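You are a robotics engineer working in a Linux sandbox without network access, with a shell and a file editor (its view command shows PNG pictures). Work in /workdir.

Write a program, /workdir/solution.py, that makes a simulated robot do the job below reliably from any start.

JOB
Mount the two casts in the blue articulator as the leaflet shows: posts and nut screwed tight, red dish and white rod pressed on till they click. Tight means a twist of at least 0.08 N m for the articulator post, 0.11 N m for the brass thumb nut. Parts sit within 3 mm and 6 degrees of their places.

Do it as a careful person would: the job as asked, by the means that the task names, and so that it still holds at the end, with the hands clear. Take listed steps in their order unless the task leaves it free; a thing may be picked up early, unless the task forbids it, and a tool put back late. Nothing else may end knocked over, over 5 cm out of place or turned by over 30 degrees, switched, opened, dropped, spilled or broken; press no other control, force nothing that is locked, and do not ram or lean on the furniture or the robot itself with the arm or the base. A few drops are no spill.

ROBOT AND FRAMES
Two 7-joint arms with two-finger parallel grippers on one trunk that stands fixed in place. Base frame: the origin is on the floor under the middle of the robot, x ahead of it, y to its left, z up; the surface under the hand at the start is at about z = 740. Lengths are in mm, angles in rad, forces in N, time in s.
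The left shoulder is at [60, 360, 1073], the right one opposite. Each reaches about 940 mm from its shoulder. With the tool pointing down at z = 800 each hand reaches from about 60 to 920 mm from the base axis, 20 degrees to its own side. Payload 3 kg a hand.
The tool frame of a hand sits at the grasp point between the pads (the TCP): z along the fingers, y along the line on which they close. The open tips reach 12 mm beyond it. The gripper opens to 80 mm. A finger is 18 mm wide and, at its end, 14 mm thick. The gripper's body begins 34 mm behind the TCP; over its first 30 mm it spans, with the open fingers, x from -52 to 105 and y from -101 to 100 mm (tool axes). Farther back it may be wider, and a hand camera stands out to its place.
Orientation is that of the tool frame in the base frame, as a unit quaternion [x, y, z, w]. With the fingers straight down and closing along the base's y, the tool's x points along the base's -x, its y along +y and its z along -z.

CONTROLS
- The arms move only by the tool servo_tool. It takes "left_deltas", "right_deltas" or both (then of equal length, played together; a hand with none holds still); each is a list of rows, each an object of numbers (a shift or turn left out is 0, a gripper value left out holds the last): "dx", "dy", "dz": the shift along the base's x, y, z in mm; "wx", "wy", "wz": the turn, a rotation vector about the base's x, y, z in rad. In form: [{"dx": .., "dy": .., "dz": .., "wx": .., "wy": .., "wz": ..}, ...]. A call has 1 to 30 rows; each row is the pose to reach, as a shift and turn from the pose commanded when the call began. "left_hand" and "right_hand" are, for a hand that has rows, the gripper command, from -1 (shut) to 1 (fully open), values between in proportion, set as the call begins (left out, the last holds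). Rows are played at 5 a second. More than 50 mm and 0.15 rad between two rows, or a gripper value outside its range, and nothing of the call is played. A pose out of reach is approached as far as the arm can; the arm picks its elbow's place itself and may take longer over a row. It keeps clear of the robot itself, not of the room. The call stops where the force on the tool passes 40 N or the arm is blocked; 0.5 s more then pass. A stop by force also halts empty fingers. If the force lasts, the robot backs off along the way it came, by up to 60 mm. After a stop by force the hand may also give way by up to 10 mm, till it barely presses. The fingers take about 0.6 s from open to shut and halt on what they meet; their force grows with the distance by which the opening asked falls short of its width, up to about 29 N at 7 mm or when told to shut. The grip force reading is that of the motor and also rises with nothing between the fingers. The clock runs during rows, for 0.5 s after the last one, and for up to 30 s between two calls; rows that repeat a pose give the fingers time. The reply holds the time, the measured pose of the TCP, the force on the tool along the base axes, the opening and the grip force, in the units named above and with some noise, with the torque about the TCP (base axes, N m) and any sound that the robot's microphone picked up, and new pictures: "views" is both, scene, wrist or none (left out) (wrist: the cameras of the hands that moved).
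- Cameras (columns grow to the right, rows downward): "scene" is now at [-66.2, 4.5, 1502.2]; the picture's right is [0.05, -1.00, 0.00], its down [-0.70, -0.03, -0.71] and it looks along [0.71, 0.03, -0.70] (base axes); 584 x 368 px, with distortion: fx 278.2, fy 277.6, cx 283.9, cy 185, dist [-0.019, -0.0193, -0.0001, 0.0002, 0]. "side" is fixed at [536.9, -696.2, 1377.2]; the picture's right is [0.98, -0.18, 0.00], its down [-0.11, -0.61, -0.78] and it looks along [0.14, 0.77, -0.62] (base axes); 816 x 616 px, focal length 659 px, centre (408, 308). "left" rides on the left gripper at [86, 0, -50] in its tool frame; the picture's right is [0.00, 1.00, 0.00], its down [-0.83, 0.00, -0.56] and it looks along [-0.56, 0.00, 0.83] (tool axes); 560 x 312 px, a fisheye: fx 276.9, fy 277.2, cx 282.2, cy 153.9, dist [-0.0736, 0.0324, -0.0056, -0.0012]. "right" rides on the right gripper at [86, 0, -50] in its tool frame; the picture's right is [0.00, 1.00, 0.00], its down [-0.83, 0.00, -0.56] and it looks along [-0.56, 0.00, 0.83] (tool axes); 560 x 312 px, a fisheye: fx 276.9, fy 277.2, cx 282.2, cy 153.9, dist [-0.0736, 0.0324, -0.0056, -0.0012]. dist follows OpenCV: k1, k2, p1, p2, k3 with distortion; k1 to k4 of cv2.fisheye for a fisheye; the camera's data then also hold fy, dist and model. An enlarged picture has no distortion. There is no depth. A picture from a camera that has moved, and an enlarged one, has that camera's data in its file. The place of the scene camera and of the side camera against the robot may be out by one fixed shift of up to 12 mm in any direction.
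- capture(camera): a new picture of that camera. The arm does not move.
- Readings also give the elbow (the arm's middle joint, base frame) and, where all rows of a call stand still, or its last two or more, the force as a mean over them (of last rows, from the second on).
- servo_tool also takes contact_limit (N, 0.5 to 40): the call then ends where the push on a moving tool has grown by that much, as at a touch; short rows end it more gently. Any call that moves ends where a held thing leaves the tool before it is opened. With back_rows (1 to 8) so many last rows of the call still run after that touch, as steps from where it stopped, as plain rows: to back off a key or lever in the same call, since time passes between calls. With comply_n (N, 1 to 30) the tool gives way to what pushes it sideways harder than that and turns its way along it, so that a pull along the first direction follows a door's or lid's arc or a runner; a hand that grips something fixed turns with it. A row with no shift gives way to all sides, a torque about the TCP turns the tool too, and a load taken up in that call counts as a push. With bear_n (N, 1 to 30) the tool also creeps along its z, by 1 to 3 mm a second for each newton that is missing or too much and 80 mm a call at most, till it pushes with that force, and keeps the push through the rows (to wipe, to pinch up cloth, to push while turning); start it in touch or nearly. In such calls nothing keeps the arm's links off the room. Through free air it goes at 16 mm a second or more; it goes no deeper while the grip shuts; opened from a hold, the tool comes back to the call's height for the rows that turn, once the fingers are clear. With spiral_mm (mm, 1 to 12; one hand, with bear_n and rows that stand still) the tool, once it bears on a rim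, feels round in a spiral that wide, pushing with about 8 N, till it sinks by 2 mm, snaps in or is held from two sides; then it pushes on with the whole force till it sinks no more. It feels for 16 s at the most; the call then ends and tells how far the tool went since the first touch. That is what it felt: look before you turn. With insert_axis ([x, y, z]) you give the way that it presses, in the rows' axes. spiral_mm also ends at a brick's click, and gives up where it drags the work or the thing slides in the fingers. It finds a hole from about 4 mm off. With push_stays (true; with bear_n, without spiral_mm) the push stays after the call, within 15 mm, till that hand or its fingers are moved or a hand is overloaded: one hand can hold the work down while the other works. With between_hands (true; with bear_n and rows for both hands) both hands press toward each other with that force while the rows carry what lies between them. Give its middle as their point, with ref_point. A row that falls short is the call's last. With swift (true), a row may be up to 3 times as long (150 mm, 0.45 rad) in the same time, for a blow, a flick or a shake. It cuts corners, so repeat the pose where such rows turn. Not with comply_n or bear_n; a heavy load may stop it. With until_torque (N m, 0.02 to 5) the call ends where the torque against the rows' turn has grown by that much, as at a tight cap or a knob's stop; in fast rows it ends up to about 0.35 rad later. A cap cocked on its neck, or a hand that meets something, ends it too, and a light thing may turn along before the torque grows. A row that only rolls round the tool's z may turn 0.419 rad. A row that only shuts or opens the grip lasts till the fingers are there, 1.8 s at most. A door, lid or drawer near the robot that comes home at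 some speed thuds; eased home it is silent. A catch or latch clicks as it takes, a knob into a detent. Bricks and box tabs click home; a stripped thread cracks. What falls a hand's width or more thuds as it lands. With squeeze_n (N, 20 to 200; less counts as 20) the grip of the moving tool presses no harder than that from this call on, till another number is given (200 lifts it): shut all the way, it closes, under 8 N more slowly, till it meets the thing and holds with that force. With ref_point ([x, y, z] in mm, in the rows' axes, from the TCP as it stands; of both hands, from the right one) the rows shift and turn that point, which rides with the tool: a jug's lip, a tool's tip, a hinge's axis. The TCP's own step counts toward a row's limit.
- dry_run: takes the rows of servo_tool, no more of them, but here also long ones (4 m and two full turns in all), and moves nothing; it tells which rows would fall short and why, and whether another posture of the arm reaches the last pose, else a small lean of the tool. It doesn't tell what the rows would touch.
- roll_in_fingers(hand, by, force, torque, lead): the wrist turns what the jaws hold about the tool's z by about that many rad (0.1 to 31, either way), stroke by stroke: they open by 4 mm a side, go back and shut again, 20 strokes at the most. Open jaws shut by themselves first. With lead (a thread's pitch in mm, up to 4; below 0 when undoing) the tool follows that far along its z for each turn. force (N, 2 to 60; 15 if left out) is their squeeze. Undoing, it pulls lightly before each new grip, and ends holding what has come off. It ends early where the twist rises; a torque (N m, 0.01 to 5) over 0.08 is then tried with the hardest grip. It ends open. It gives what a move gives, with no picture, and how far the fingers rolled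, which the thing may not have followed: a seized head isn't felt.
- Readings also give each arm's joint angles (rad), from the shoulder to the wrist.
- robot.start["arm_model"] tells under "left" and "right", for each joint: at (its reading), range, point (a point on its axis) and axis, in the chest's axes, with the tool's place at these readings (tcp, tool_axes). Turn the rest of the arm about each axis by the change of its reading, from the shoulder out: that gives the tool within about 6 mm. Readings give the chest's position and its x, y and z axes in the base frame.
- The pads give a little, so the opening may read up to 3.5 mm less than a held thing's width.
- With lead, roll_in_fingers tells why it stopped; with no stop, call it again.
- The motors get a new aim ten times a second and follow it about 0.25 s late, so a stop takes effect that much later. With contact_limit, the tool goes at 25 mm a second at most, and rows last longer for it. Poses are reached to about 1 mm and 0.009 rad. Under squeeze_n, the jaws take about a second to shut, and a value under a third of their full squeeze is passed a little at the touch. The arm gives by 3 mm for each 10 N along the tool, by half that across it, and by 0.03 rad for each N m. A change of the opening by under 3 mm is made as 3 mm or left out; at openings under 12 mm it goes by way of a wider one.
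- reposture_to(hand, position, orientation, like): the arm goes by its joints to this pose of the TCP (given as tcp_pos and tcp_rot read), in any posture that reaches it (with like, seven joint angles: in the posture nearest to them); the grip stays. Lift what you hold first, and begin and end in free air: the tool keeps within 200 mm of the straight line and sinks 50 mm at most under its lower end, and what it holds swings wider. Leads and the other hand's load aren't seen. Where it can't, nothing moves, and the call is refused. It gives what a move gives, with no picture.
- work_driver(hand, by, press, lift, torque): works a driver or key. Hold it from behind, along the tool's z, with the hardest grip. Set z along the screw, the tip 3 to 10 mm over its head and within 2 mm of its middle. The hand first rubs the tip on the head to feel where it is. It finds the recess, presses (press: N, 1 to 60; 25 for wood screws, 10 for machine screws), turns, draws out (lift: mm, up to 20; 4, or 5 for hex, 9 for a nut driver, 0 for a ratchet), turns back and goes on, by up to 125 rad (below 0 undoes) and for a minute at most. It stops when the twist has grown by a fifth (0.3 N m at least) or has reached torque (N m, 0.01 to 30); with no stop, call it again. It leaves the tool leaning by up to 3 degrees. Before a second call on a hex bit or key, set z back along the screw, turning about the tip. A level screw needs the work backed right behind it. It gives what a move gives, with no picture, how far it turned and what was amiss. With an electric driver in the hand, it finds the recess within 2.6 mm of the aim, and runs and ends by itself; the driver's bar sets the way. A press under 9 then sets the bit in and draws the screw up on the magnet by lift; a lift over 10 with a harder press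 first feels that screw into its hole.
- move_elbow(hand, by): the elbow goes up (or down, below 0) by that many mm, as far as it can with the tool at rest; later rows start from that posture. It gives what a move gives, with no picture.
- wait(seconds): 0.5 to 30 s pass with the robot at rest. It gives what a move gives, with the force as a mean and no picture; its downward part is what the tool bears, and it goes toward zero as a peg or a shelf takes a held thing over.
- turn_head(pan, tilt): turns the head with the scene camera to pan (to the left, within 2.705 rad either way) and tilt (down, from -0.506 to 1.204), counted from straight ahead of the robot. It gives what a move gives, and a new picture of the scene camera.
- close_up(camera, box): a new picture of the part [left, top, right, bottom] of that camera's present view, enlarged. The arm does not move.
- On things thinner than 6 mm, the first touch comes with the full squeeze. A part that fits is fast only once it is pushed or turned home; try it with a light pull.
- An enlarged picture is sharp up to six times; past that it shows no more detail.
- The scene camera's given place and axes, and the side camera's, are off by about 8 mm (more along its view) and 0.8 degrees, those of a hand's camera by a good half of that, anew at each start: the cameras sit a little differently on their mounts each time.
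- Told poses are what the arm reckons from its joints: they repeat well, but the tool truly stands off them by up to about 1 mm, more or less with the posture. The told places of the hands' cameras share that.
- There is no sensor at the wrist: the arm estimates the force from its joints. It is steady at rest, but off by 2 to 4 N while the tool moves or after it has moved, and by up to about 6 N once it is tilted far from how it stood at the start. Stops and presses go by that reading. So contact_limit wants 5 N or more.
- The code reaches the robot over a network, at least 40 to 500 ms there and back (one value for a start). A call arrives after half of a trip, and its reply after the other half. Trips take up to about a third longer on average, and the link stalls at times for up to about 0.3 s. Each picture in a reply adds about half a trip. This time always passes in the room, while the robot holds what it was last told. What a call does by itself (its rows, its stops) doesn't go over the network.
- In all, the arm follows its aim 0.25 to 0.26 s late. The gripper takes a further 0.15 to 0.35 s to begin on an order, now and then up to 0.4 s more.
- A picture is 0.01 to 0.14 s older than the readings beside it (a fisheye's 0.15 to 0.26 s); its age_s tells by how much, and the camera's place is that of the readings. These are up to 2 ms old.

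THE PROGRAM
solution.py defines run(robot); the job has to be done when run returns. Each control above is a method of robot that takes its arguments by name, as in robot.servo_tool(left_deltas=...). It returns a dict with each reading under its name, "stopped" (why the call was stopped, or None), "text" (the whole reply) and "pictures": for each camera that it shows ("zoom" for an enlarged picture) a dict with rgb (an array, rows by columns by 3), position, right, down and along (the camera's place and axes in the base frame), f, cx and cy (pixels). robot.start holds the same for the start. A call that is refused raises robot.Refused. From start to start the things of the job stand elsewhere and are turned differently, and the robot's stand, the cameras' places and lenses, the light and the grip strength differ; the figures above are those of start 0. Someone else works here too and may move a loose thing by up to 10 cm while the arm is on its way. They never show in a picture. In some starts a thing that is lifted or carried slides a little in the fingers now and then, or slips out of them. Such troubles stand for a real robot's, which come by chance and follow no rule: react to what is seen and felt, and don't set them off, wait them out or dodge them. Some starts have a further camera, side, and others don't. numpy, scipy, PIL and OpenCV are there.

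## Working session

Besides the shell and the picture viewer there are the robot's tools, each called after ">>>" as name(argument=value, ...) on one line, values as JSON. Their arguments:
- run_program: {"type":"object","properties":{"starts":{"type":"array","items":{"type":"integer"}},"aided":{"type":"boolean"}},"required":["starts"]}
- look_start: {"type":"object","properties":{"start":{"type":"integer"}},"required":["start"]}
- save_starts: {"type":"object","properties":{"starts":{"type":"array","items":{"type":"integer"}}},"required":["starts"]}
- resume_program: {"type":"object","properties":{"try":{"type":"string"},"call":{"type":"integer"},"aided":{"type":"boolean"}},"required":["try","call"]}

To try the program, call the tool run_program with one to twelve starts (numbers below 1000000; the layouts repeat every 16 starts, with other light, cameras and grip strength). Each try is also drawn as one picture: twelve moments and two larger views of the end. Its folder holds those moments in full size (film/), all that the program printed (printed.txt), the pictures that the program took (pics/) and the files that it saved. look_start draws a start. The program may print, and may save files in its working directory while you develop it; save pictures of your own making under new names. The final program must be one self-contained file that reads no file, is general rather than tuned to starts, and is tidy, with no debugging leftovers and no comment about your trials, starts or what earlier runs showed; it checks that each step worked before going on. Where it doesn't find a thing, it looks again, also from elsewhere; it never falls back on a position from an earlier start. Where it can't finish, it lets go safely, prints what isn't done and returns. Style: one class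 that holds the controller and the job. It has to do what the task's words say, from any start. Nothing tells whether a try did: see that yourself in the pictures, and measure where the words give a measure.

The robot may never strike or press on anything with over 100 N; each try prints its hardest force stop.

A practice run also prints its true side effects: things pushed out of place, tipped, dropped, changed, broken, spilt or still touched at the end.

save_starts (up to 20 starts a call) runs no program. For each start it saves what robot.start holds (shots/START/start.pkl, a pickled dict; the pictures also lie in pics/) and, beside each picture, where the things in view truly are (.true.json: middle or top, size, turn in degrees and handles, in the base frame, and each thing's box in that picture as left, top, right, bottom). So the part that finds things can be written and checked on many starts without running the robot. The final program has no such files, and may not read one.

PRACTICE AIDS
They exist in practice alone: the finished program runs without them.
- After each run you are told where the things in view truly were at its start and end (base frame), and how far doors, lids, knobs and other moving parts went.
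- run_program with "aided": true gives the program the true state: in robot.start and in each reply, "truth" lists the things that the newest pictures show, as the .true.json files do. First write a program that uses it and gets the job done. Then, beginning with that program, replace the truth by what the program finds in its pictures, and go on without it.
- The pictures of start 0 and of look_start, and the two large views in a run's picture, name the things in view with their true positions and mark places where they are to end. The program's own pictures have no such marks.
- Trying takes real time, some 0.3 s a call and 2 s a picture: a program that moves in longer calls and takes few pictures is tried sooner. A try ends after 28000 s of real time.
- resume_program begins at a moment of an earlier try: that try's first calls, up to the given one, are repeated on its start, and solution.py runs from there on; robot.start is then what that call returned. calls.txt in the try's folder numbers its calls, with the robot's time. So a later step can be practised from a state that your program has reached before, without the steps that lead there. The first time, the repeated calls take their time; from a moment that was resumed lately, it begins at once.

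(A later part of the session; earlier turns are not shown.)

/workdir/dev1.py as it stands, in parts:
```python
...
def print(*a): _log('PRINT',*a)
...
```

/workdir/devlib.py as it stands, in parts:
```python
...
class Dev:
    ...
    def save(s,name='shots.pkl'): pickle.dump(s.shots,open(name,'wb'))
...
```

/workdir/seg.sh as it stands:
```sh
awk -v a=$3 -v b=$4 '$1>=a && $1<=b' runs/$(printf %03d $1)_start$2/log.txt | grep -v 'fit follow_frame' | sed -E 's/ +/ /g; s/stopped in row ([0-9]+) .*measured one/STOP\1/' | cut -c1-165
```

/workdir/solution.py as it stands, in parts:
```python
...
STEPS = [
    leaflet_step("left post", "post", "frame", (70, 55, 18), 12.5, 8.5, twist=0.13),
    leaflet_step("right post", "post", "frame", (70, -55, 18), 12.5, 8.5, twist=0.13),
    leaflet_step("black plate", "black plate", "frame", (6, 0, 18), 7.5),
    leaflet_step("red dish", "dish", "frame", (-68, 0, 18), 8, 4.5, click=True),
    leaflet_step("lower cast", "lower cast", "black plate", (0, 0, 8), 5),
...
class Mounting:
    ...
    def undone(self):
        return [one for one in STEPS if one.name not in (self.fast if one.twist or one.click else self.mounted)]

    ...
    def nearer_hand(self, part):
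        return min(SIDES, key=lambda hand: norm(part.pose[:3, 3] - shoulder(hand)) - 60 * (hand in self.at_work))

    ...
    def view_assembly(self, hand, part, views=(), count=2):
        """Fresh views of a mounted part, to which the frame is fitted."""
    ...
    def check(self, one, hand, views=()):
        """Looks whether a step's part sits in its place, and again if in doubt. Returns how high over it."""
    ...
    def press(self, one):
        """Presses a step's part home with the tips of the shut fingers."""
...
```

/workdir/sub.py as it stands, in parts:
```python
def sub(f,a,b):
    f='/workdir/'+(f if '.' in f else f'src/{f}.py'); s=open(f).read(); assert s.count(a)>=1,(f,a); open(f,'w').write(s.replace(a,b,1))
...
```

```bash
cd /workdir && cat src/job.py | sed -n 450,870p
```

```text
        best = kept = rated(self.load_pose(), (2.5, 1.5, 1), np.r_[1, 0.7, 1, DEG, DEG, DEG])
        slides = [(slide, 0) for slide in (0, 8, 16, 24, 32)]
        slides += [(slide, turn) for slide in (0, 8) for turn in (14, -14, 28, -28, 45, -45)]
        for slide, turn in slides:
            if turn == 0 or best.score < 0.26:
                start = pose(slide * down) @ pivot @ pitch(turn) @ inv(pivot) @ self.load_pose()
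                slid = rated(start, (9, 6, 4, 2.5, 1.5, 1), np.r_[4, 0.7, 4, 1.5 * DEG, 8 * DEG, 2 * DEG])
                x, _, z = carry(inv(pivot) @ slid.pose, model.skin).T
                between_pads = np.maximum(np.abs(x), np.abs(z)).min() < 8
                if between_pads and slid.score > max(1.12 * best.score + 0.02, kept.score + 0.14, 0.3):
                    best = slid
        if best.score > 0.1:
            load.held = inv(tool) @ best.pose
        view.carried = [(model, self.load_pose())]

    def release(self, hand, back=STAND_OFF):
        """Opens the fingers a little and backs off along them."""
        self.set_fingers(hand, min(self.opening(hand) + 10, 80))
        self.glide(hand, self.tool(hand) @ pose((0, 0, -back)), pace=9)

    def let_go(self):
        """Leaves the held part where it is. Returns the hand that held it."""
        load = self.load
        load.part.pose, self.load = self.load_pose(), None
        self.release(load.hand)
        return load.hand

    def set_down(self, rest):
        """Puts the held part down on the table or a board."""
        hand = self.load.hand
        self.load.tried.append(rest)
        self.travel(hand, raised(rest @ inv(self.load.held), headroom(self.load.kind)))
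        self.weigh_up()
        self.glide(hand, raised(rest @ inv(self.load.held), headroom(self.load.kind) - 6), pace=8)
        self.creep(hand, raised(rest @ inv(self.load.held), -2.5), 5.5)
        self.let_go()

    def spots_for(self, part, world, hands, ghosts=()):
        room = flat_room(self.wood, self.area, self.others(part) + list(ghosts))
        return free_spots(room, self.area, world, part.kind, hands)

    def relay(self, part):
        """Moves a part to a free spot from which it can be taken well to its seat. Says whether it could."""
        one = next(one for one in STEPS if one.kind == part.kind and one.name not in self.mounted)
        later = self.rehearsal(one, part)
        after = surroundings(self.others(part) + [ghost for ghost in later if ghost.step], self.clutter)
        first = plan_relay(part, seats(self.frame.pose)[one.name], self.world(), after,
                           surroundings(later, self.clutter), self.spots_for(part, after, SIDES, later + [part]))
        if first:
            plan = self.reach_for(first, lambda hand, near:
                                  plan_carry(part, first.goals, self.world(), after, (hand,), near=near))
            self.take(plan)
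            self.lift(plan.hand)
            self.set_down(plan.goal)
            part.pose = first.rest
        return bool(first)

    def hand_over(self, one, part):
        """Turns a step's toppled part upright by passing it from hand to hand. Returns the taker's plan, or None."""
        def planner(hands, near=None):
            return plan_handover(part, alike(one.kind, self.seat(one)), self.world(), self.world(part), hands, near)

        plan = planner(tuple(SIDES)) if lean(part.pose) > 45 and part.passed < 3 else None
        if plan:
            plan = self.reach_for(plan, lambda hand, near: planner((hand,), near))
            self.take(plan)
            part.passed += 1
            self.lift(plan.hand)
            self.travel(plan.hand, plan.goal @ inv(self.load.held))
            ready = plan.goal @ plan.then.grasp @ pose((0, 0, -APART))
            self.travel(plan.then.hand, ready, plan.then.opening, alone=False)
            self.weigh_up()
            part.pose = self.load_pose()
            self.take(plan.then)
            self.release(plan.hand, APART)
            self.park(plan.hand)
            self.view_assembly(plan.then.hand, self.mounted[one.base])
        return plan and plan.then

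    def carry_off(self, part):
        """Takes a part however it can be taken, and puts it on a free spot. Says whether it could."""
        plan = plan_lift(part, self.world())
        if plan:
            plan = self.reach_for(plan, lambda hand, near: plan_lift(part, self.world(), (hand,), near))
            self.take(plan)
            self.lift(plan.hand)
            self.free_hand(back=False)
        return bool(plan)

    def shove(self, part):
        """Pushes a part out of a tight place with a fingertip. Says whether it could."""
        table = ndimage.binary_fill_holes(self.wood | footprints(self.others(), self.area, self.wood.shape, 14))
        plan = plan_shove(part, self.world(), self.world(part), ndimage.binary_erosion(table, iterations=8), self.area)
        if plan:
            self.travel(plan.hand, plan.start @ pose((0, 0, -STAND_OFF)), plan.opening)
            self.assembly_views.clear()
            part.lost = True
            if self.creep(plan.hand, plan.start) < 3:
                self.creep(plan.hand, plan.end, 11)
                self.glide(plan.hand, pose(3 * unit(plan.start[:3, 3] - plan.end[:3, 3])) @ self.tool(plan.hand))
            self.glide(plan.hand, self.tool(plan.hand) @ pose((0, 0, -STAND_OFF)), pace=9)
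        return bool(plan)

    def make_way(self, part):
        """For a part that no hand can bring to its seat: gets it to a better place, or else a neighbour away."""
        def distance(other):
            return norm(middle_of(other) - middle_of(part))

        if plan_lift(part, self.world()) and (self.relay(part) or self.carry_off(part)):
            return True
        movable = [other for other in sorted(self.loose(), key=distance)
                   if other is not part and distance(other) < 160 and plan_lift(other, self.world())]
        return (any(plan_lift(part, self.world(other)) and self.relay(other) for other in movable)
                or self.shove(part) or any(self.relay(other) for other in movable))

    def rehearsal(self, one, part):
        """The other things as they will stand when it is a step's turn."""
        places, things = seats(self.frame.pose), self.others(part)
        for earlier in STEPS[:STEPS.index(one)]:
            if earlier.name not in self.mounted:
                taken = next((other for other in things if other.kind == earlier.kind and not other.step), None)
                ghost = thing(earlier.kind, places[earlier.name])
                ghost.step = earlier.name
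                things = [other for other in things if other is not taken] + [ghost]
        return things

    # ------------------------------------------------------------ the steps

    def draw_frame_near(self):
        """Slides the frame toward the robot by its front peg, till the screws are within reach from above."""
        if self.frame.lost:
            self.find_frame_again()
        assembly = self.mounted.values()
        taken = footprints(self.others(*assembly), self.area, self.wood.shape, 5)
        room = ndimage.binary_erosion(self.wood, iterations=6) & ~taken
        distance = plan_pull(self.frame.pose, self.world(*assembly), room, self.area)

        def planner(hands, near=None):
            goal = self.frame.pose @ pose((-distance, 0, 0))
            return plan_carry(self.frame, [goal], self.world(), self.world(*assembly), hands, near=near)

        plan = distance > 15 and planner(tuple(SIDES))
        if plan:
            plan = self.reach_for(plan, lambda hand, near: planner((hand,), near))
            self.take(plan)
            self.load = None
            self.glide(plan.hand, pose(plan.goal[:3, 3] - self.frame.pose[:3, 3]) @ self.tool(plan.hand), pace=5)
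            self.release(plan.hand)
            self.shift(self.frame, plan.goal)
            self.view_assembly(plan.hand, self.frame)
        self.frame_is_near = True

    def plan_step(self, one, part=None, hand=None, near=None):
        goals, hands = alike(one.kind, self.seat(one)), (hand,) if hand else tuple(SIDES)
        plans = [plan_carry(each, goals, self.world(), self.world(each), hands, near=near)
                 for each in ([part] if part else self.loose(one.kind))]
        return min(filter(None, plans), key=lambda plan: plan.cost, default=None)

    def aim(self, one, plan):
        """Hovers over the seat, and measures both it and the held part. Returns the tool pose that seats it."""
        hand, model, base = plan.hand, MODELS[one.kind], self.mounted[one.base]
        turn = spin(heading(inv(self.seat(one)) @ plan.goal))
        for attempt in range(3):
            goal = self.seat(one) @ turn @ inv(self.load.held)
            if attempt == 0 or self.miss(hand, raised(goal, one.depth + HOVER)) > 25:
                self.travel(hand, raised(goal, one.depth + HOVER + 20))
            self.creep(hand, raised(goal, one.depth + HOVER), 8)
            bottom, top = self.seat(one)[:3, 3] + one.depth * UP, self.tool(hand)[:3, 3]
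            view = self.shoot(hand, (bottom + top) / 2, max(model.radius, norm(top - bottom) / 2, 50) + 25)
            self.weigh_up(view)
            moved = self.follow_frame([view])
            if attempt == 0 and (moved or 0) > 3:
                self.view_assembly(hand, base)
                continue
            views = self.assembly_views[hand] + [view]
            self.follow_frame(views)
            if base is not self.frame:
                self.refit(base, views)
            better = self.seat(one) @ turn @ inv(self.load.held)
            if norm(better[:3, 3] - goal[:3, 3]) < 6 and norm(rotvec(better @ inv(goal))) < 4 * DEG:
                return better
            if np.isinf(strain(hand, better) + hazard(self.world(), hand, raised(better, 1), self.load.width + 9)):
                raise Setback(f"the {one.name} has turned too far in the fingers")
        raise Setback(f"couldn't line the {one.name} up with its place")

    def insert(self, one, hand, goal):
        """Lowers the held part into its seat, feeling for it if it stops on the rim. Says whether it has engaged.

        A guide pin that wasn't taken standing may hang askew and bind in its bush, so it is only led halfway down.
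        """
        def height():
            return self.tool(hand)[2, 3] - goal[2, 3]

        hover = raised(goal, one.depth + HOVER / 2)
        for _ in range(2):
            if self.miss(hand, hover) > 0.4:
                self.glide(hand, hover, pace=8)
        self.assembly_views.clear()
        first = max(one.proud - 20, 0) - 2
        self.creep(hand, raised(goal, first), 6)
        for _ in range(2):
            if height() > one.proud:
                self.play(hand, [self.tool(hand)] * 3, bear_n=8, spiral_mm=3.5, insert_axis=[0, 0, -1])
                self.creep(hand, raised(self.tool(hand), min(first - height(), -1)), 5.5)
        if 0 < first and height() <= one.proud:
            last = 68 if lean(self.load.origin) > 10 else -1
            self.creep(hand, raised(self.tool(hand), min(last - height(), -1)), 5.5)
        return height() <= one.proud

    def push(self, hand, depth, force):
        """Aims so many mm straight down against a part, and eases off again. Says whether the push reached a force."""
        start = self.tool(hand)
        stopped = self.play(hand, [raised(start, -z) for z in np.linspace(0, depth, 31)[1:]], contact_limit=force)
        if not stopped:
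            self.glide(hand, raised(self.tool(hand), depth + self.tool(hand)[2, 3] - start[2, 3]), pace=3)
        return bool(stopped)

    def leave_pin(self, one, plan, goal):
        """By the guide pin in its bush, brings the bow's nose back over the middle of the dish, and lets go.
        A pin that isn't down yet is first let slide the rest of the way, and taken again. Returns the hand."""
        part, hand = plan.part, plan.hand
        if self.tool(hand)[2, 3] > goal[2, 3] + 6:
            self.let_go()
            part.pose = self.seat(one)
            self.mount(one, part, hand)
            plan = plan_lift(part, self.world())
            if not plan:
                return hand
            hand = plan.hand
            self.travel(hand, part.pose @ plan.grasp @ pose((0, 0, -STAND_OFF)), plan.opening)
            self.take(plan)
        self.load, across = None, self.frame.pose[:3, 1]
        off = (seats(self.frame.pose)[one.name] - self.seat(one))[:3, 3] @ across
        if abs(off) > 0.8:
            self.glide(hand, pose(across * np.clip(1.2 * off, -3.5, 3.5) + UP) @ self.tool(hand), pace=1)
        self.release(hand)
        self.assembly_views.clear()
        part.pose = self.seat(one)
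        return hand

    def fetch(self, one):
        """Gets a step's part into a hand that can put it on its seat. Returns that hand's plan."""
        plan = self.plan_step(one)
        if not plan:
            for part in self.loose(one.kind):
                self.inspect(part)
            plan = self.plan_step(one)
        if not plan:
            for part in self.loose(one.kind):
                plan = plan or self.hand_over(one, part)
            if plan:
                return plan
            if any(self.make_way(part) for part in self.loose(one.kind)):
                raise Setback("a part had to be moved first")
            for part in self.loose(one.kind):
                part.lost = True
            raise Setback("found no way to take it")
        if not self.assembly_views[plan.hand]:
            if one.base == "frame":
                self.view_assembly(plan.hand, self.frame)
            else:
                self.check(STEP_NAMED[one.base], plan.hand)
        plan = self.reach_for(plan, lambda hand, near: self.plan_step(one, plan.part, hand, near))
        self.take(plan)
        self.lift(plan.hand)
        return plan

    def place(self, one):
        """Takes a step's part and puts it on its seat."""
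        for part in self.loose():
            if part.lost:
                self.search(part)
        for part in self.loose(one.kind):
            if self.sits(one, part.pose):
                return self.mount(one, part, self.nearer_hand(part))
        plan = self.fetch(one)
        self.clicked = False
        for _ in range(3):
            goal = self.aim(one, plan)
            if self.insert(one, plan.hand, goal) or one.depth < 6:
                break
            self.glide(plan.hand, raised(goal, one.depth + HOVER), pace=6)
            self.view_assembly(plan.hand, self.mounted[one.base])
        else:
            raise Setback(f"the {one.name} didn't go on")
        if one.click and not self.clicked:
            self.push(plan.hand, self.tool(plan.hand)[2, 3] - goal[2, 3] + 10, 29)
        if one.click and self.clicked:
            self.fast.add(one.name)
        hand = self.leave_pin(one, plan, goal) if one.kind == "guide pin" else self.let_go()
        self.mount(one, plan.part, hand, [self.shoot(hand, middle_of(plan.part), 110)])

    def mount(self, one, part, hand, views=()):
        part.step, self.mounted[one.name] = one.name, part
        self.check(one, hand, views)

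    def sits(self, one, where):
        """Whether a step's part at this pose is in its place, or engaged there if it is still to be made fast."""
        off, middle = inv(self.seat(one)) @ where, MODELS[one.kind].middle * UP
        highest = one.proud if (one.twist or one.click) and one.name not in self.fast else 2.8
        return (norm((carry(off, middle) - middle)[:2]) < 2.9 and -4 < off[2, 3] < highest
                and lean(off) < 5.5 and abs(askew(one.kind, off)) < 5)

    def check(self, one, hand, views=()):
        """Looks whether a step's part sits in its place, and again if in doubt. Returns how high over it."""
        part = self.mounted[one.name]
        for count in (2, 4):
            views = self.view_assembly(hand, part, views, count)
            if one.base == "bow":
                self.refit(self.mounted["bow"], views)
            found = likeliest(judged(part.kind, start, views, self.scenery(part), (5, 3, 2, 1.5), leeway_of(4, 3, 4, 6))
                              for start in (part.pose, self.seat(one)))
            if found.score > 0.15 and self.sits(one, found.pose):
                off = inv(self.seat(one)) @ found.pose
                part.pose = found.pose @ spin(askew(one.kind, off) - heading(off))
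                return off[2, 3]
        part.pose, part.lost = found.pose, found.score < SEEN
        self.unmount(one)
        raise Setback(f"the {one.name} doesn't sit in its place")

    def screw(self, one):
        """Turns a step's part down from straight above till it is tight."""
        part = self.mounted[one.name]
        hand = plan_screwing(one.kind, self.seat(one), self.world(part))[1]
        if not self.assembly_views[hand]:
            self.check(one, hand)
        height, width = SCREW_GRIP[one.kind]
        seat = self.seat(one)[:3, 3]
        proud = np.clip(part.pose[2, 3] - seat[2], 0, 6)
        tool = upright_tool(hand, np.r_[(seat + middle_of(part))[:2] / 2, seat[2] + height + proud])
        self.travel(hand, raised(tool, STAND_OFF), width + 12)
        self.assembly_views.clear()
        tight = 0
        if self.creep(hand, tool) < 3:
            if self.miss(hand, tool) > 0.5:
                self.glide(hand, tool)
            for _ in range(7):
                reply = self.note(self.robot.roll_in_fingers(hand=hand, by=25, force=20, torque=one.twist, lead=1))
                tight += "rose to the torque" in reply["text"]
                if tight == 2 or reply["stopped"] and "rose to the torque" not in reply["text"]:
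                    break
        self.set_fingers(hand, width + 12)
        self.glide(hand, raised(self.tool(hand), STAND_OFF), pace=9)
        if self.check(one, hand) > 2.5 or tight < 2:
            raise Setback(f"the {one.name} isn't tight")
        self.fast.add(one.name)

    def press(self, one):
        """Presses a step's part home with the tips of the shut fingers."""
        part = self.mounted[one.name]
        top = carry(part.pose, (0, 0, MODELS[one.kind].high[2])) + 12 * UP
        world = nearby(self.world(part), top, 200)
        ways = [(hand, upright_tool(hand, top, roll)) for hand in SIDES for roll in range(-120, 121, 30)]
        hand, tool = min(ways, key=lambda way: strain(*way) + hazard(world, *way, 0))
        self.travel(hand, raised(tool, 20), 0)
        self.assembly_views.clear()
        self.clicked = firm = False
        for force in (26, 33):
            if not self.clicked:
                self.creep(hand, raised(tool, -7))
                firm = self.push(hand, 36, force)
                self.glide(hand, raised(tool, 6), pace=4)
        self.glide(hand, raised(tool, STAND_OFF), pace=9)
        home = self.check(one, hand) < 1.2 and firm
        if not self.clicked and not home:
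            raise Setback(f"the {one.name} hasn't clicked")
        self.fast.add(one.name)

    def carry_out(self, one):
        if not self.frame_is_near:
            self.draw_frame_near()
        if one.name not in self.mounted:
            self.place(one)
        if one.twist and one.name not in self.fast:
            self.screw(one)
        if one.click and one.name not in self.fast:
            self.press(one)

    def free_hand(self, back=True):
        """Puts down whatever is held: in its seat if it has slid there, else back where it was or on a free spot."""
        load, world = self.load, self.world()
        if load and any(one.kind == load.kind and self.sits(one, self.load_pose()) for one in self.undone()[:1]):
            self.let_go()
        elif load:
            if clearance(world, load.hand, self.tool(load.hand), load.width, load) < 8:
                self.lift(load.hand)
            places = [load.origin] if back and load.origin[2, 3] < TABLE + 15 else []
            spots = self.spots_for(load.part, world, [load.hand])
            self.set_down(plan_rest(load, self.tool(load.hand), world, spots, places))

    def attempt(self, name, action):
        """Tries to do something. Says whether it came to its end."""
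        try:
            self.free_hand()
            action()
            return True
        except (Setback, self.robot.Refused, ValueError, cv2.error) as trouble:
            print(f"{name}: {trouble}")
            self.setbacks[name] += 1
            self.assembly_views.clear()
            return False

    def persist(self, name, action):
        return any(self.attempt(name, action) for _ in range(ATTEMPTS))

    def run(self):
        if self.persist("survey", self.survey):
            while self.undone() and self.setbacks[self.undone()[0].name] < ATTEMPTS:
                one = self.undone()[0]
                self.attempt(one.name, lambda: self.carry_out(one))
        self.persist("hands", lambda: [self.park(hand) for hand in list(self.at_work)])
        left = ", ".join(one.name for one in self.undone())
        print(f"Not done: {left}." if left else "The casts are mounted.")


def run(robot):
    Mounting(robot).run()
```

View /workdir/runs/036_start95/film.png

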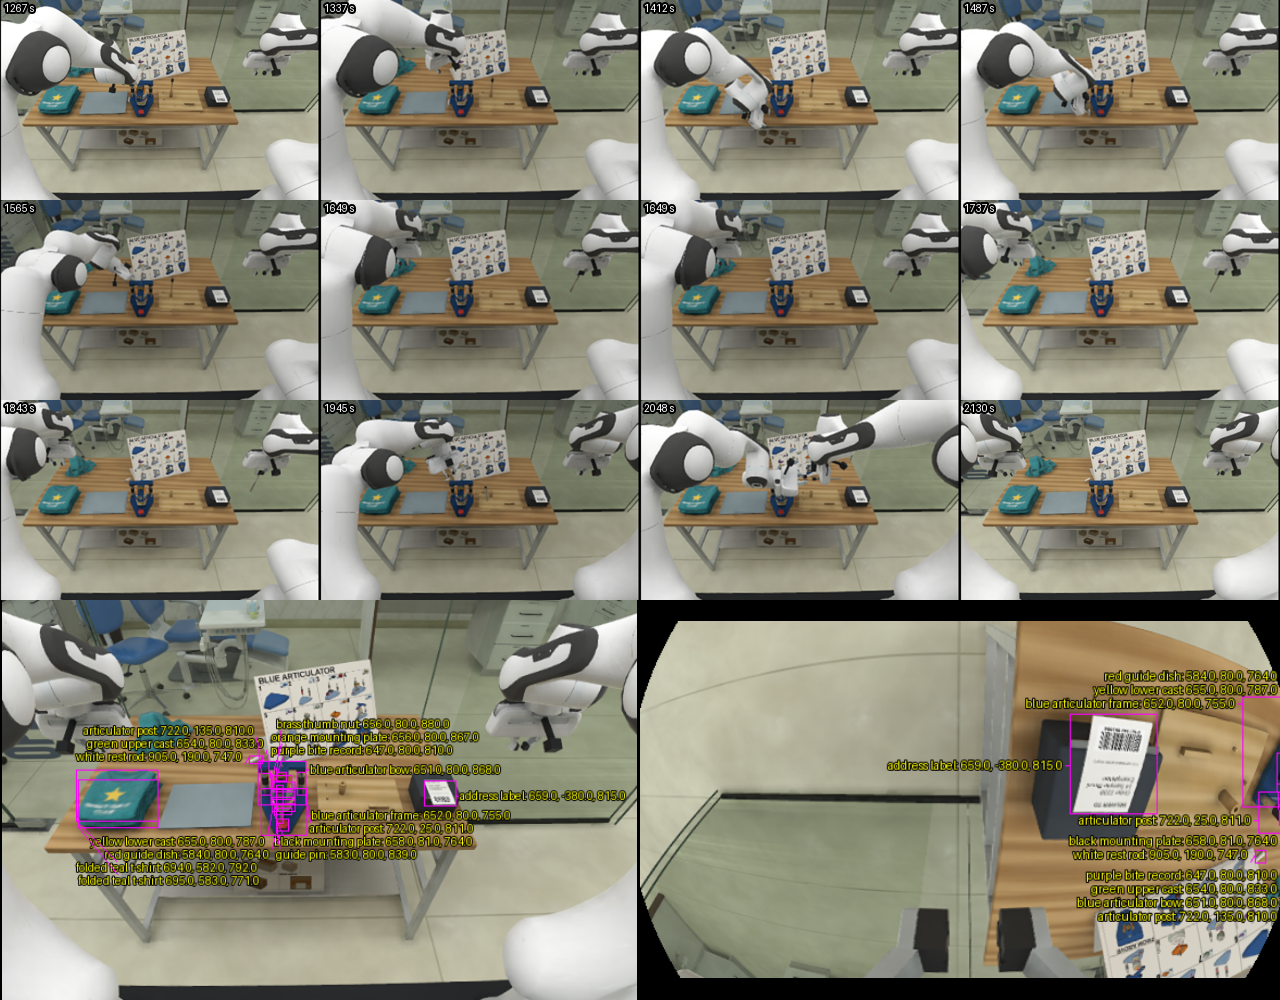

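```bash
cd /workdir && ls runs/036_start95/film runs/035_start95/film; sed -n 1,12p runs/036_start95/printed.txt | cut -c1-250; grep -n "" runs/036_start95/calls.txt | sed -n 440,515p | cut -c1-170
```

```text
runs/035_start95/film:
00_1267s.png
01_1337s.png
02_1487s.png
03_1565s.png
04_1751s.png
05_1844s.png
06_2046s.png
07_2155s.png
08_2389s.png
09_2516s.png
10_2790s.png
11_2799s.png

runs/036_start95/film:
00_1267s.png
01_1337s.png
02_1412s.png
03_1487s.png
04_1565s.png
05_1649s.png
06_1649s.png
07_1737s.png
08_1843s.png
09_1945s.png
10_2048s.png
11_2130s.png
  2130 PRINT The casts are mounted.

440:440 1425.2 s close_up
441:441 1432.0 s servo_tool
442:442 1435.5 s servo_tool
443:443 1435.7 s close_up
444:444 1440.1 s servo_tool
445:445 1440.3 s close_up
446:446 1444.8 s servo_tool
447:447 1445.0 s close_up
448:448 1449.4 s servo_tool
449:449 1449.6 s close_up
450:450 1449.9 s close_up
451:451 1481.1 s servo_tool
452:452 1481.3 s close_up
453:453 1481.6 s close_up
454:454 1486.9 s servo_tool
455:455 1487.1 s close_up
456:456 1489.5 s servo_tool
457:457 1493.7 s servo_tool
458:458 1495.0 s servo_tool
459:459 1496.9 s servo_tool
460:460 1500.2 s servo_tool
461:461 1500.4 s close_up
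462:462 1501.7 s servo_tool
463:463 1505.0 s servo_tool
464:464 1506.2 s servo_tool
465:465 1508.0 s servo_tool
466:466 1510.8 s servo_tool
467:467 1511.0 s close_up
468:468 1515.5 s servo_tool
469:469 1515.7 s close_up
470:470 1518.5 s servo_tool
471:471 1518.8 s close_up
472:472 1519.1 s close_up
473:473 1525.9 s servo_tool
474:474 1527.2 s servo_tool
475:475 1527.4 s close_up
476:476 1529.4 s servo_tool
477:477 1533.3 s servo_tool
478:478 1534.4 s servo_tool
479:479 1535.7 s servo_tool
480:480 1537.7 s servo_tool
481:481 1546.6 s servo_tool
482:482 1549.8 s servo_tool
483:483 1550.0 s close_up
484:484 1551.5 s servo_tool
485:485 1552.6 s servo_tool
486:486 1555.5 s servo_tool
487:487 1562.3 s servo_tool
488:488 1564.0 s servo_tool
489:489 1565.3 s servo_tool
490:490 1567.4 s servo_tool
491:491 1567.6 s close_up
492:492 1570.2 s servo_tool
493:493 1570.4 s close_up
494:494 1576.1 s servo_tool
495:495 1580.3 s servo_tool
496:496 1580.5 s close_up
497:497 1585.0 s servo_tool
498:498 1585.2 s close_up
499:499 1590.7 s servo_tool
500:500 1590.9 s close_up
501:501 1591.2 s close_up
502:502 1596.9 s servo_tool
503:503 1597.1 s close_up
504:504 1598.7 s servo_tool
505:505 1602.9 s servo_tool
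506:506 1604.2 s servo_tool
507:507 1606.7 s servo_tool
508:508 1612.2 s servo_tool
509:509 1614.1 s servo_tool
510:510 1615.3 s wait
511:511 1616.8 s servo_tool
512:512 1617.0 s close_up
513:513 1621.4 s servo_tool
514:514 1621.6 s close_up
515:515 1626.0 s servo_tool
```

```bash
cd /workdir && python -c "
from PIL import Image
ims=[Image.open('runs/036_start95/film/'+n) for n in ('03_1487s.png','04_1565s.png','05_1649s.png','07_1737s.png')]+[Image.open('runs/035_start95/film/'+n) for n in ('03_1565s.png','04_1751s.png')]
print([i.size for i in ims])
W=Image.new('RGB',(1500,800))
for k,i in enumerate(ims):
    w,h=i.size
    c=i.crop((int(w*.3),int(h*.25),int(w*.62),int(h*.65))).resize((500,400),Image.LANCZOS)
    W.paste(c,((k%3)*500,(k//3)*400))
W.save('m.png')
"; ls runs/036_start95/pics | head -8; ./seg.sh 035 95 1440 1640 2>/dev/null | cut -c1-200 | head -50
```

```text
[(640, 400), (640, 400), (640, 400), (640, 400), (640, 400), (640, 400)]
566_zoom.json
566_zoom.png
568_zoom.json
568_zoom.png
570_zoom.json
570_zoom.png
573_zoom.json
573_zoom.png
```

View /workdir/m.png

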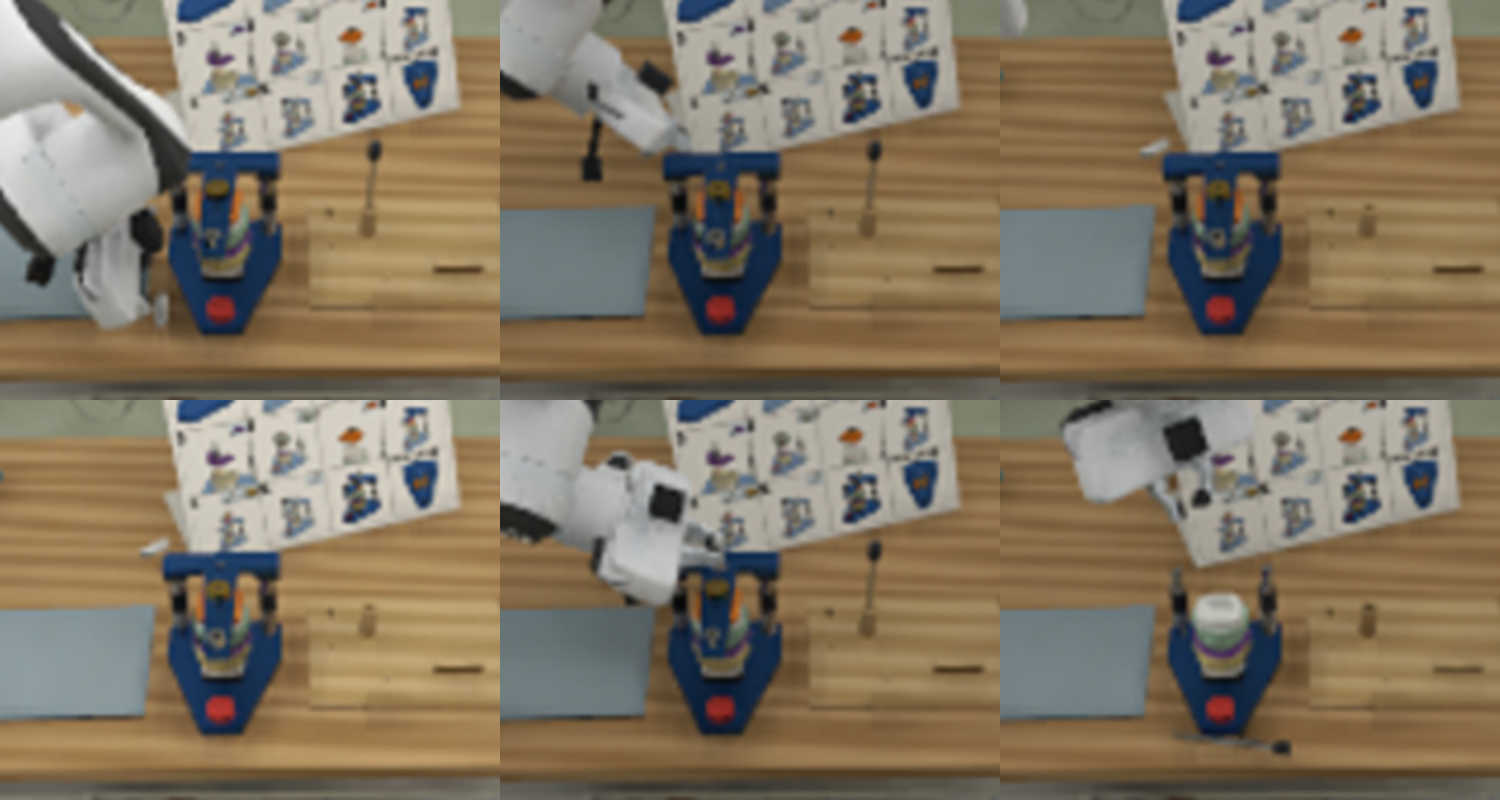

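```bash
cd /workdir
grep -n "STEPS = " -A 18 src/parts.py; cat sub.py; cat build.py; python -m pyflakes --version
```

```text
184:STEPS = [
185-    leaflet_step("left post", "post", "frame", (70, 55, 18), 12.5, 8.5, twist=0.13),
186-    leaflet_step("right post", "post", "frame", (70, -55, 18), 12.5, 8.5, twist=0.13),
187-    leaflet_step("black plate", "black plate", "frame", (6, 0, 18), 7.5),
188-    leaflet_step("red dish", "dish", "frame", (-68, 0, 18), 8, 4.5, click=True),
189-    leaflet_step("lower cast", "lower cast", "black plate", (0, 0, 8), 5),
190-    leaflet_step("bite record", "bite record", "lower cast", (0, 0, 39.3), 4),
191-    leaflet_step("upper cast", "upper cast", "bite record", (0, 0, 6.2), 4),
192-    leaflet_step("orange plate", "orange plate", "upper cast", (0, 0, 38), 5.5),
193-    leaflet_step("bow", "bow", "orange plate", (0, 0, 1.3), 22),
194-    leaflet_step("nut", "nut", "bow", (0, 0, 22), 11, 8.8, twist=0.17),
195-    leaflet_step("white rod", "rod", "bow", (48, 0, 22), 10, 6, click=True),
196-    leaflet_step("guide pin", "guide pin", "bow", (-74, 0, -82.8), 116.8, 108),
197-]
198-STEP_NAMED = {one.name: one for one in STEPS}
def sub(f,a,b):
    f='/workdir/'+(f if '.' in f else f'src/{f}.py'); s=open(f).read(); assert s.count(a)>=1,(f,a); open(f,'w').write(s.replace(a,b,1))
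def between(f,a,z,b):
    f='/workdir/'+(f if '.' in f else f'src/{f}.py'); s=open(f).read(); i=s.index(a); j=s.index(z,i) if z else len(s); open(f,'w').write(s[:i]+b+s[j:])
import sys,os
names=[n for n in('head','geo','arm','parts','sight','find','plan','job') if os.path.exists(f'/workdir/src/{n}.py')]
s='\n\n\n'.join(open(f'/workdir/src/{n}.py').read().strip('\n') for n in names)+'\n'
open('/workdir/sol.py','w').write(s)
for extra in sys.argv[1:]: s+='\n\n'+open(extra).read()
open('/workdir/solution.py','w').write(s)
python3.13: No module named pyflakes
```

```bash
cd /workdir && diff src_v6/plan.py src/plan.py; for f in arm find geo head parts sight; do diff -q src_v6/$f.py src/$f.py; done
```

```text
6a7
> DICE = np.random.default_rng(0)
190,191c191,193
<     """The (direction, length) pairs by which a part can slide freely, those that end with the most room first."""
<     points = carry(part.pose, MODELS[part.kind].coarse)
---
>     """The (direction, length) pairs by which a part can slide, grazing things at most; the roomiest ends first."""
>     model = MODELS[part.kind]
>     points = carry(part.pose, model.coarse)
194a197
>     skin_deep = level(1.5 * np.array([(1, 0), (0, 1), (-1, 0), (0, -1)]), 0)
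196c199
<     for azimuth in range(0, 360, 20):
---
>     for azimuth in range(0, 360, 10):
198,200c201,205
<         for length in range(10, 81, 10):
<             gap = low.query(points + length * way, distance_upper_bound=40)[0].min()
<             if gap < 2 or not table[cells_of(points + length * way, area, table)].all():
---
>         for length in range(10, 121, 10):
>             end, there = middle + length * way, points + length * way
>             close = low.data[low.query_ball_point(end, 2 * model.radius)][:, None] + skin_deep - length * way
>             jammed = paint_at(model, carry(inv(part.pose), close)).all(1).any()
>             if jammed or not table[cells_of(there, area, table)].all():
202c207
<             end = middle + length * way
---
>             gap = low.query(there, distance_upper_bound=30)[0].min()
205c210
<     return [(way, length) for _, way, length in sorted(found, key=lambda one: -one[0]) if length in (20, 40, 60, 80)]
---
>     return [(way, length) for _, way, length in sorted(found, key=lambda one: -one[0]) if length % 20 == 0]
208,210c213,214
< def plan_shove(part, before, after, table, area):
<     """How the shut fingers can push a part, best to where it can be taken.
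<     Returns a hand and its poses at both ends, or None."""
---
> def touches(part, way, opening):
>     """Tool poses from which a finger soon meets a part as it goes one way, with spots of its tip picked at random."""
212,232c216,254
<     middle = points.mean(0)
<     before, after = nearby(before, middle, 330), nearby(after, middle, 330)
<     turns = [spin(azimuth) @ pitch(-tilt) @ DOWN @ spin(roll) for tilt in (0, 15, 28, 42) for roll in range(0, 360, 30)
<              for azimuth in range(-90, 91 if tilt else -89, 30)]
<     tips = hand_boxes(0)[[0, 3]][:, CORNERS, np.arange(3)].reshape(-1, 3)
<     plans = []
<     for way, length in shoves(part, after, table, area):
<         ahead, aside = ((points - middle) @ np.c_[way, np.cross(UP, way)]).T
<         rear = middle + way * (ahead[np.abs(aside) < 16].min() - 4)
<         for turn in turns:
<             corners = carry(turn, tips)
<             front = carry(turn, (0, 0, 12)) * (1, 1, 0)
<             front += way * ((corners[corners[:, 2] < corners[:, 2].min() + 20] - front) @ way).max()
<             height = max(points[:, 2].min() + 2.5, middle[2] - 4) - corners[:, 2].min()
<             start = pose(np.r_[(rear - front)[:2], height]) @ turn
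<             path = [pose(way * along) @ start for along in np.linspace(0, length + 4, length // 10 + 1)]
<             hand = min(SIDES, key=lambda side: strain(side, np.array(path)).max())
<             if (strain(hand, np.array(path)).max() < 6 and hazard(before, hand, start, 0) < 12
<                     and all(hazard(after, hand, tool, 0) < 12 for tool in path[1:])):
<                 plans.append(Record(hand=hand, start=start, end=path[-1]))
<                 if plan_lift(thing(part.kind, pose(way * length) @ part.pose), after):
---
>     ahead = np.where(np.abs((points - points.mean(0)) @ np.cross(UP, way)) < 14, points @ way, np.inf)
>     facing, bearing = points[ahead < ahead.min() + 4], np.arctan2(way[1], way[0]) / DEG
>     tools = np.array([spin(bearing + azimuth) @ pitch(-tilt) @ DOWN @ spin(roll) for tilt in (0, 15, 27, 38, 48, 60)
>                       for azimuth in range(0, 360, 45) for roll in range(0, 360, 90)] * 14)
>     axes = tools[:, :3, :3].transpose(0, 2, 1).copy()
>     axes[:, 1] *= DICE.choice((-1, 1), (len(tools), 1))
>     tips = np.einsum("ni,nij->nj", DICE.uniform((-7, 2, 4), (7, 13, 9.5), (len(tools), 3)) + (0, opening / 2, 0), axes)
>     corners = hand_boxes(opening)[0][CORNERS, np.arange(3)] @ axes
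>     lead = np.where(corners[..., 2] < tips[:, 2:] + 16, corners @ way, -np.inf).max(1)
>     spots = facing[DICE.normal(axes[:, 2] @ facing.T).argmin(1)] - tips
>     tools[:, :3, 3] = spots + np.outer(ahead.min() - 3 - lead - spots @ way, way)
>     return tools
> 
> 
> def plan_shove(part, before, after, table, area):
>     """How a fingertip can push a part, best to where it can be taken.
>     Returns a hand, its opening and its poses at both ends, or None."""
>     before, after = nearby(before, middle_of(part), 370), nearby(after, middle_of(part), 370)
>     starts, plans = {}, []
> 
>     def free(world, hand, tool, opening):
>         return hazard(world, hand, tool, opening) < 16 and strain(hand, tool) < 8
> 
>     for (way, length), opening in product(shoves(part, after, table, area), (0, 80)):
>         case, goal = (opening, *way), pose(way * length) @ part.pose
>         if len(plans) > 7 or any(norm((goal - plan.goal)[:3, 3]) < 18 for plan in plans):
>             continue
>         if case not in starts:
>             tools = touches(part, way, opening)
>             costs = np.array([strain(hand, tools) for hand in SIDES]) + tilts(tools) / 20
>             costs[:, grounded(before, tools)] = np.inf
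>             ways = [(list(SIDES)[costs[:, n].argmin()], tools[n]) for n in costs.min(0).argsort()
>                     if costs[:, n].min() < 11]
>             starts[case] = list(islice((one for one in ways if free(before, *one, opening)), 60))
>         for hand, start in starts[case]:
>             path = [pose(way * along) @ start for along in range(length + 5, 0, -10)]
>             if all(free(after, hand, tool, opening) for tool in path):
>                 plans.append(Record(hand=hand, opening=opening, start=start, end=path[0], goal=goal))
>                 if plan_lift(thing(part.kind, goal), after):
Files src_v6/head.py and src/head.py differ
```

```bash
cd /workdir && cat > e27.py <<'EOF'
from sub import *
sub('job','''            self.press(one)

    def free_hand''','''            self.press(one)
        if not self.undone():
            self.review()

    def review(self):
        """Looks once more whether what was made fast on the bow is still there."""
        bow = self.mounted["bow"]
        hand = self.nearer_hand(bow)
        views = self.view_assembly(hand, bow)
        for one in STEPS:
            if one.base == "bow" and one.name in self.fast:
                self.check(one, hand, views)

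    def free_hand''')
EOF
python e27.py && python build.py && md5sum solution.py && python - <<'EOF'
import ast,re
s=open('/workdir/solution.py').read()
t=ast.parse(s)
names=set()
for n in ast.walk(t):
    if isinstance(n,(ast.FunctionDef,ast.ClassDef)): names.add(n.name)
    elif isinstance(n,(ast.Import,ast.ImportFrom)):
        for a in n.names: names.add((a.asname or a.name).split('.')[0])
for n in t.body:
    if isinstance(n,ast.Assign):
        for x in ast.walk(n.targets[0]):
            if isinstance(x,ast.Name): names.add(x.id)
print('unused:',[n for n in names if len(re.findall(r'\b'+n+r'\b',s))<2])
print('classes',[n.name for n in ast.walk(t) if isinstance(n,ast.ClassDef)])
print('long',[i+1 for i,l in enumerate(s.splitlines()) if len(l)>120])
print(len(s.splitlines()),'lines')
print([l for l in s.splitlines() if 'print(' in l or 'open(' in l or 'truth' in l])
EOF
cat src/head.py
```

```text
22d278f6ee279913408d29d44484e2d0  solution.py
unused: ['__init__']
classes ['Mounting']
long []
2412 lines
['            print(f"{name}: {trouble}")', '        print(f"Not done: {left}." if left else "The casts are mounted.")']
"""Mounts two dental casts in the blue articulator, in the order of its leaflet.

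The parts are found by their colours and measured by fitting their shapes to the edges in the hand
cameras' pictures. Each is looked at again before it is taken, before it is set down and afterwards.
Lengths are in mm and angles in degrees, unless they go to the robot.
"""

from collections import Counter, defaultdict
from functools import cache
from itertools import islice, product
from types import SimpleNamespace as Record

import cv2
import numpy as np
from scipy import ndimage
from scipy.spatial import cKDTree
from scipy.spatial.transform import Rotation

DEG = np.pi / 180
UP = np.array([0.0, 0.0, 1.0])
TABLE = 740.0
```

```bash
cd /workdir && rm -rf src_v7 && cp -r src src_v7 && cp solution.py solution_v7.py
```

```text
(no output)
```

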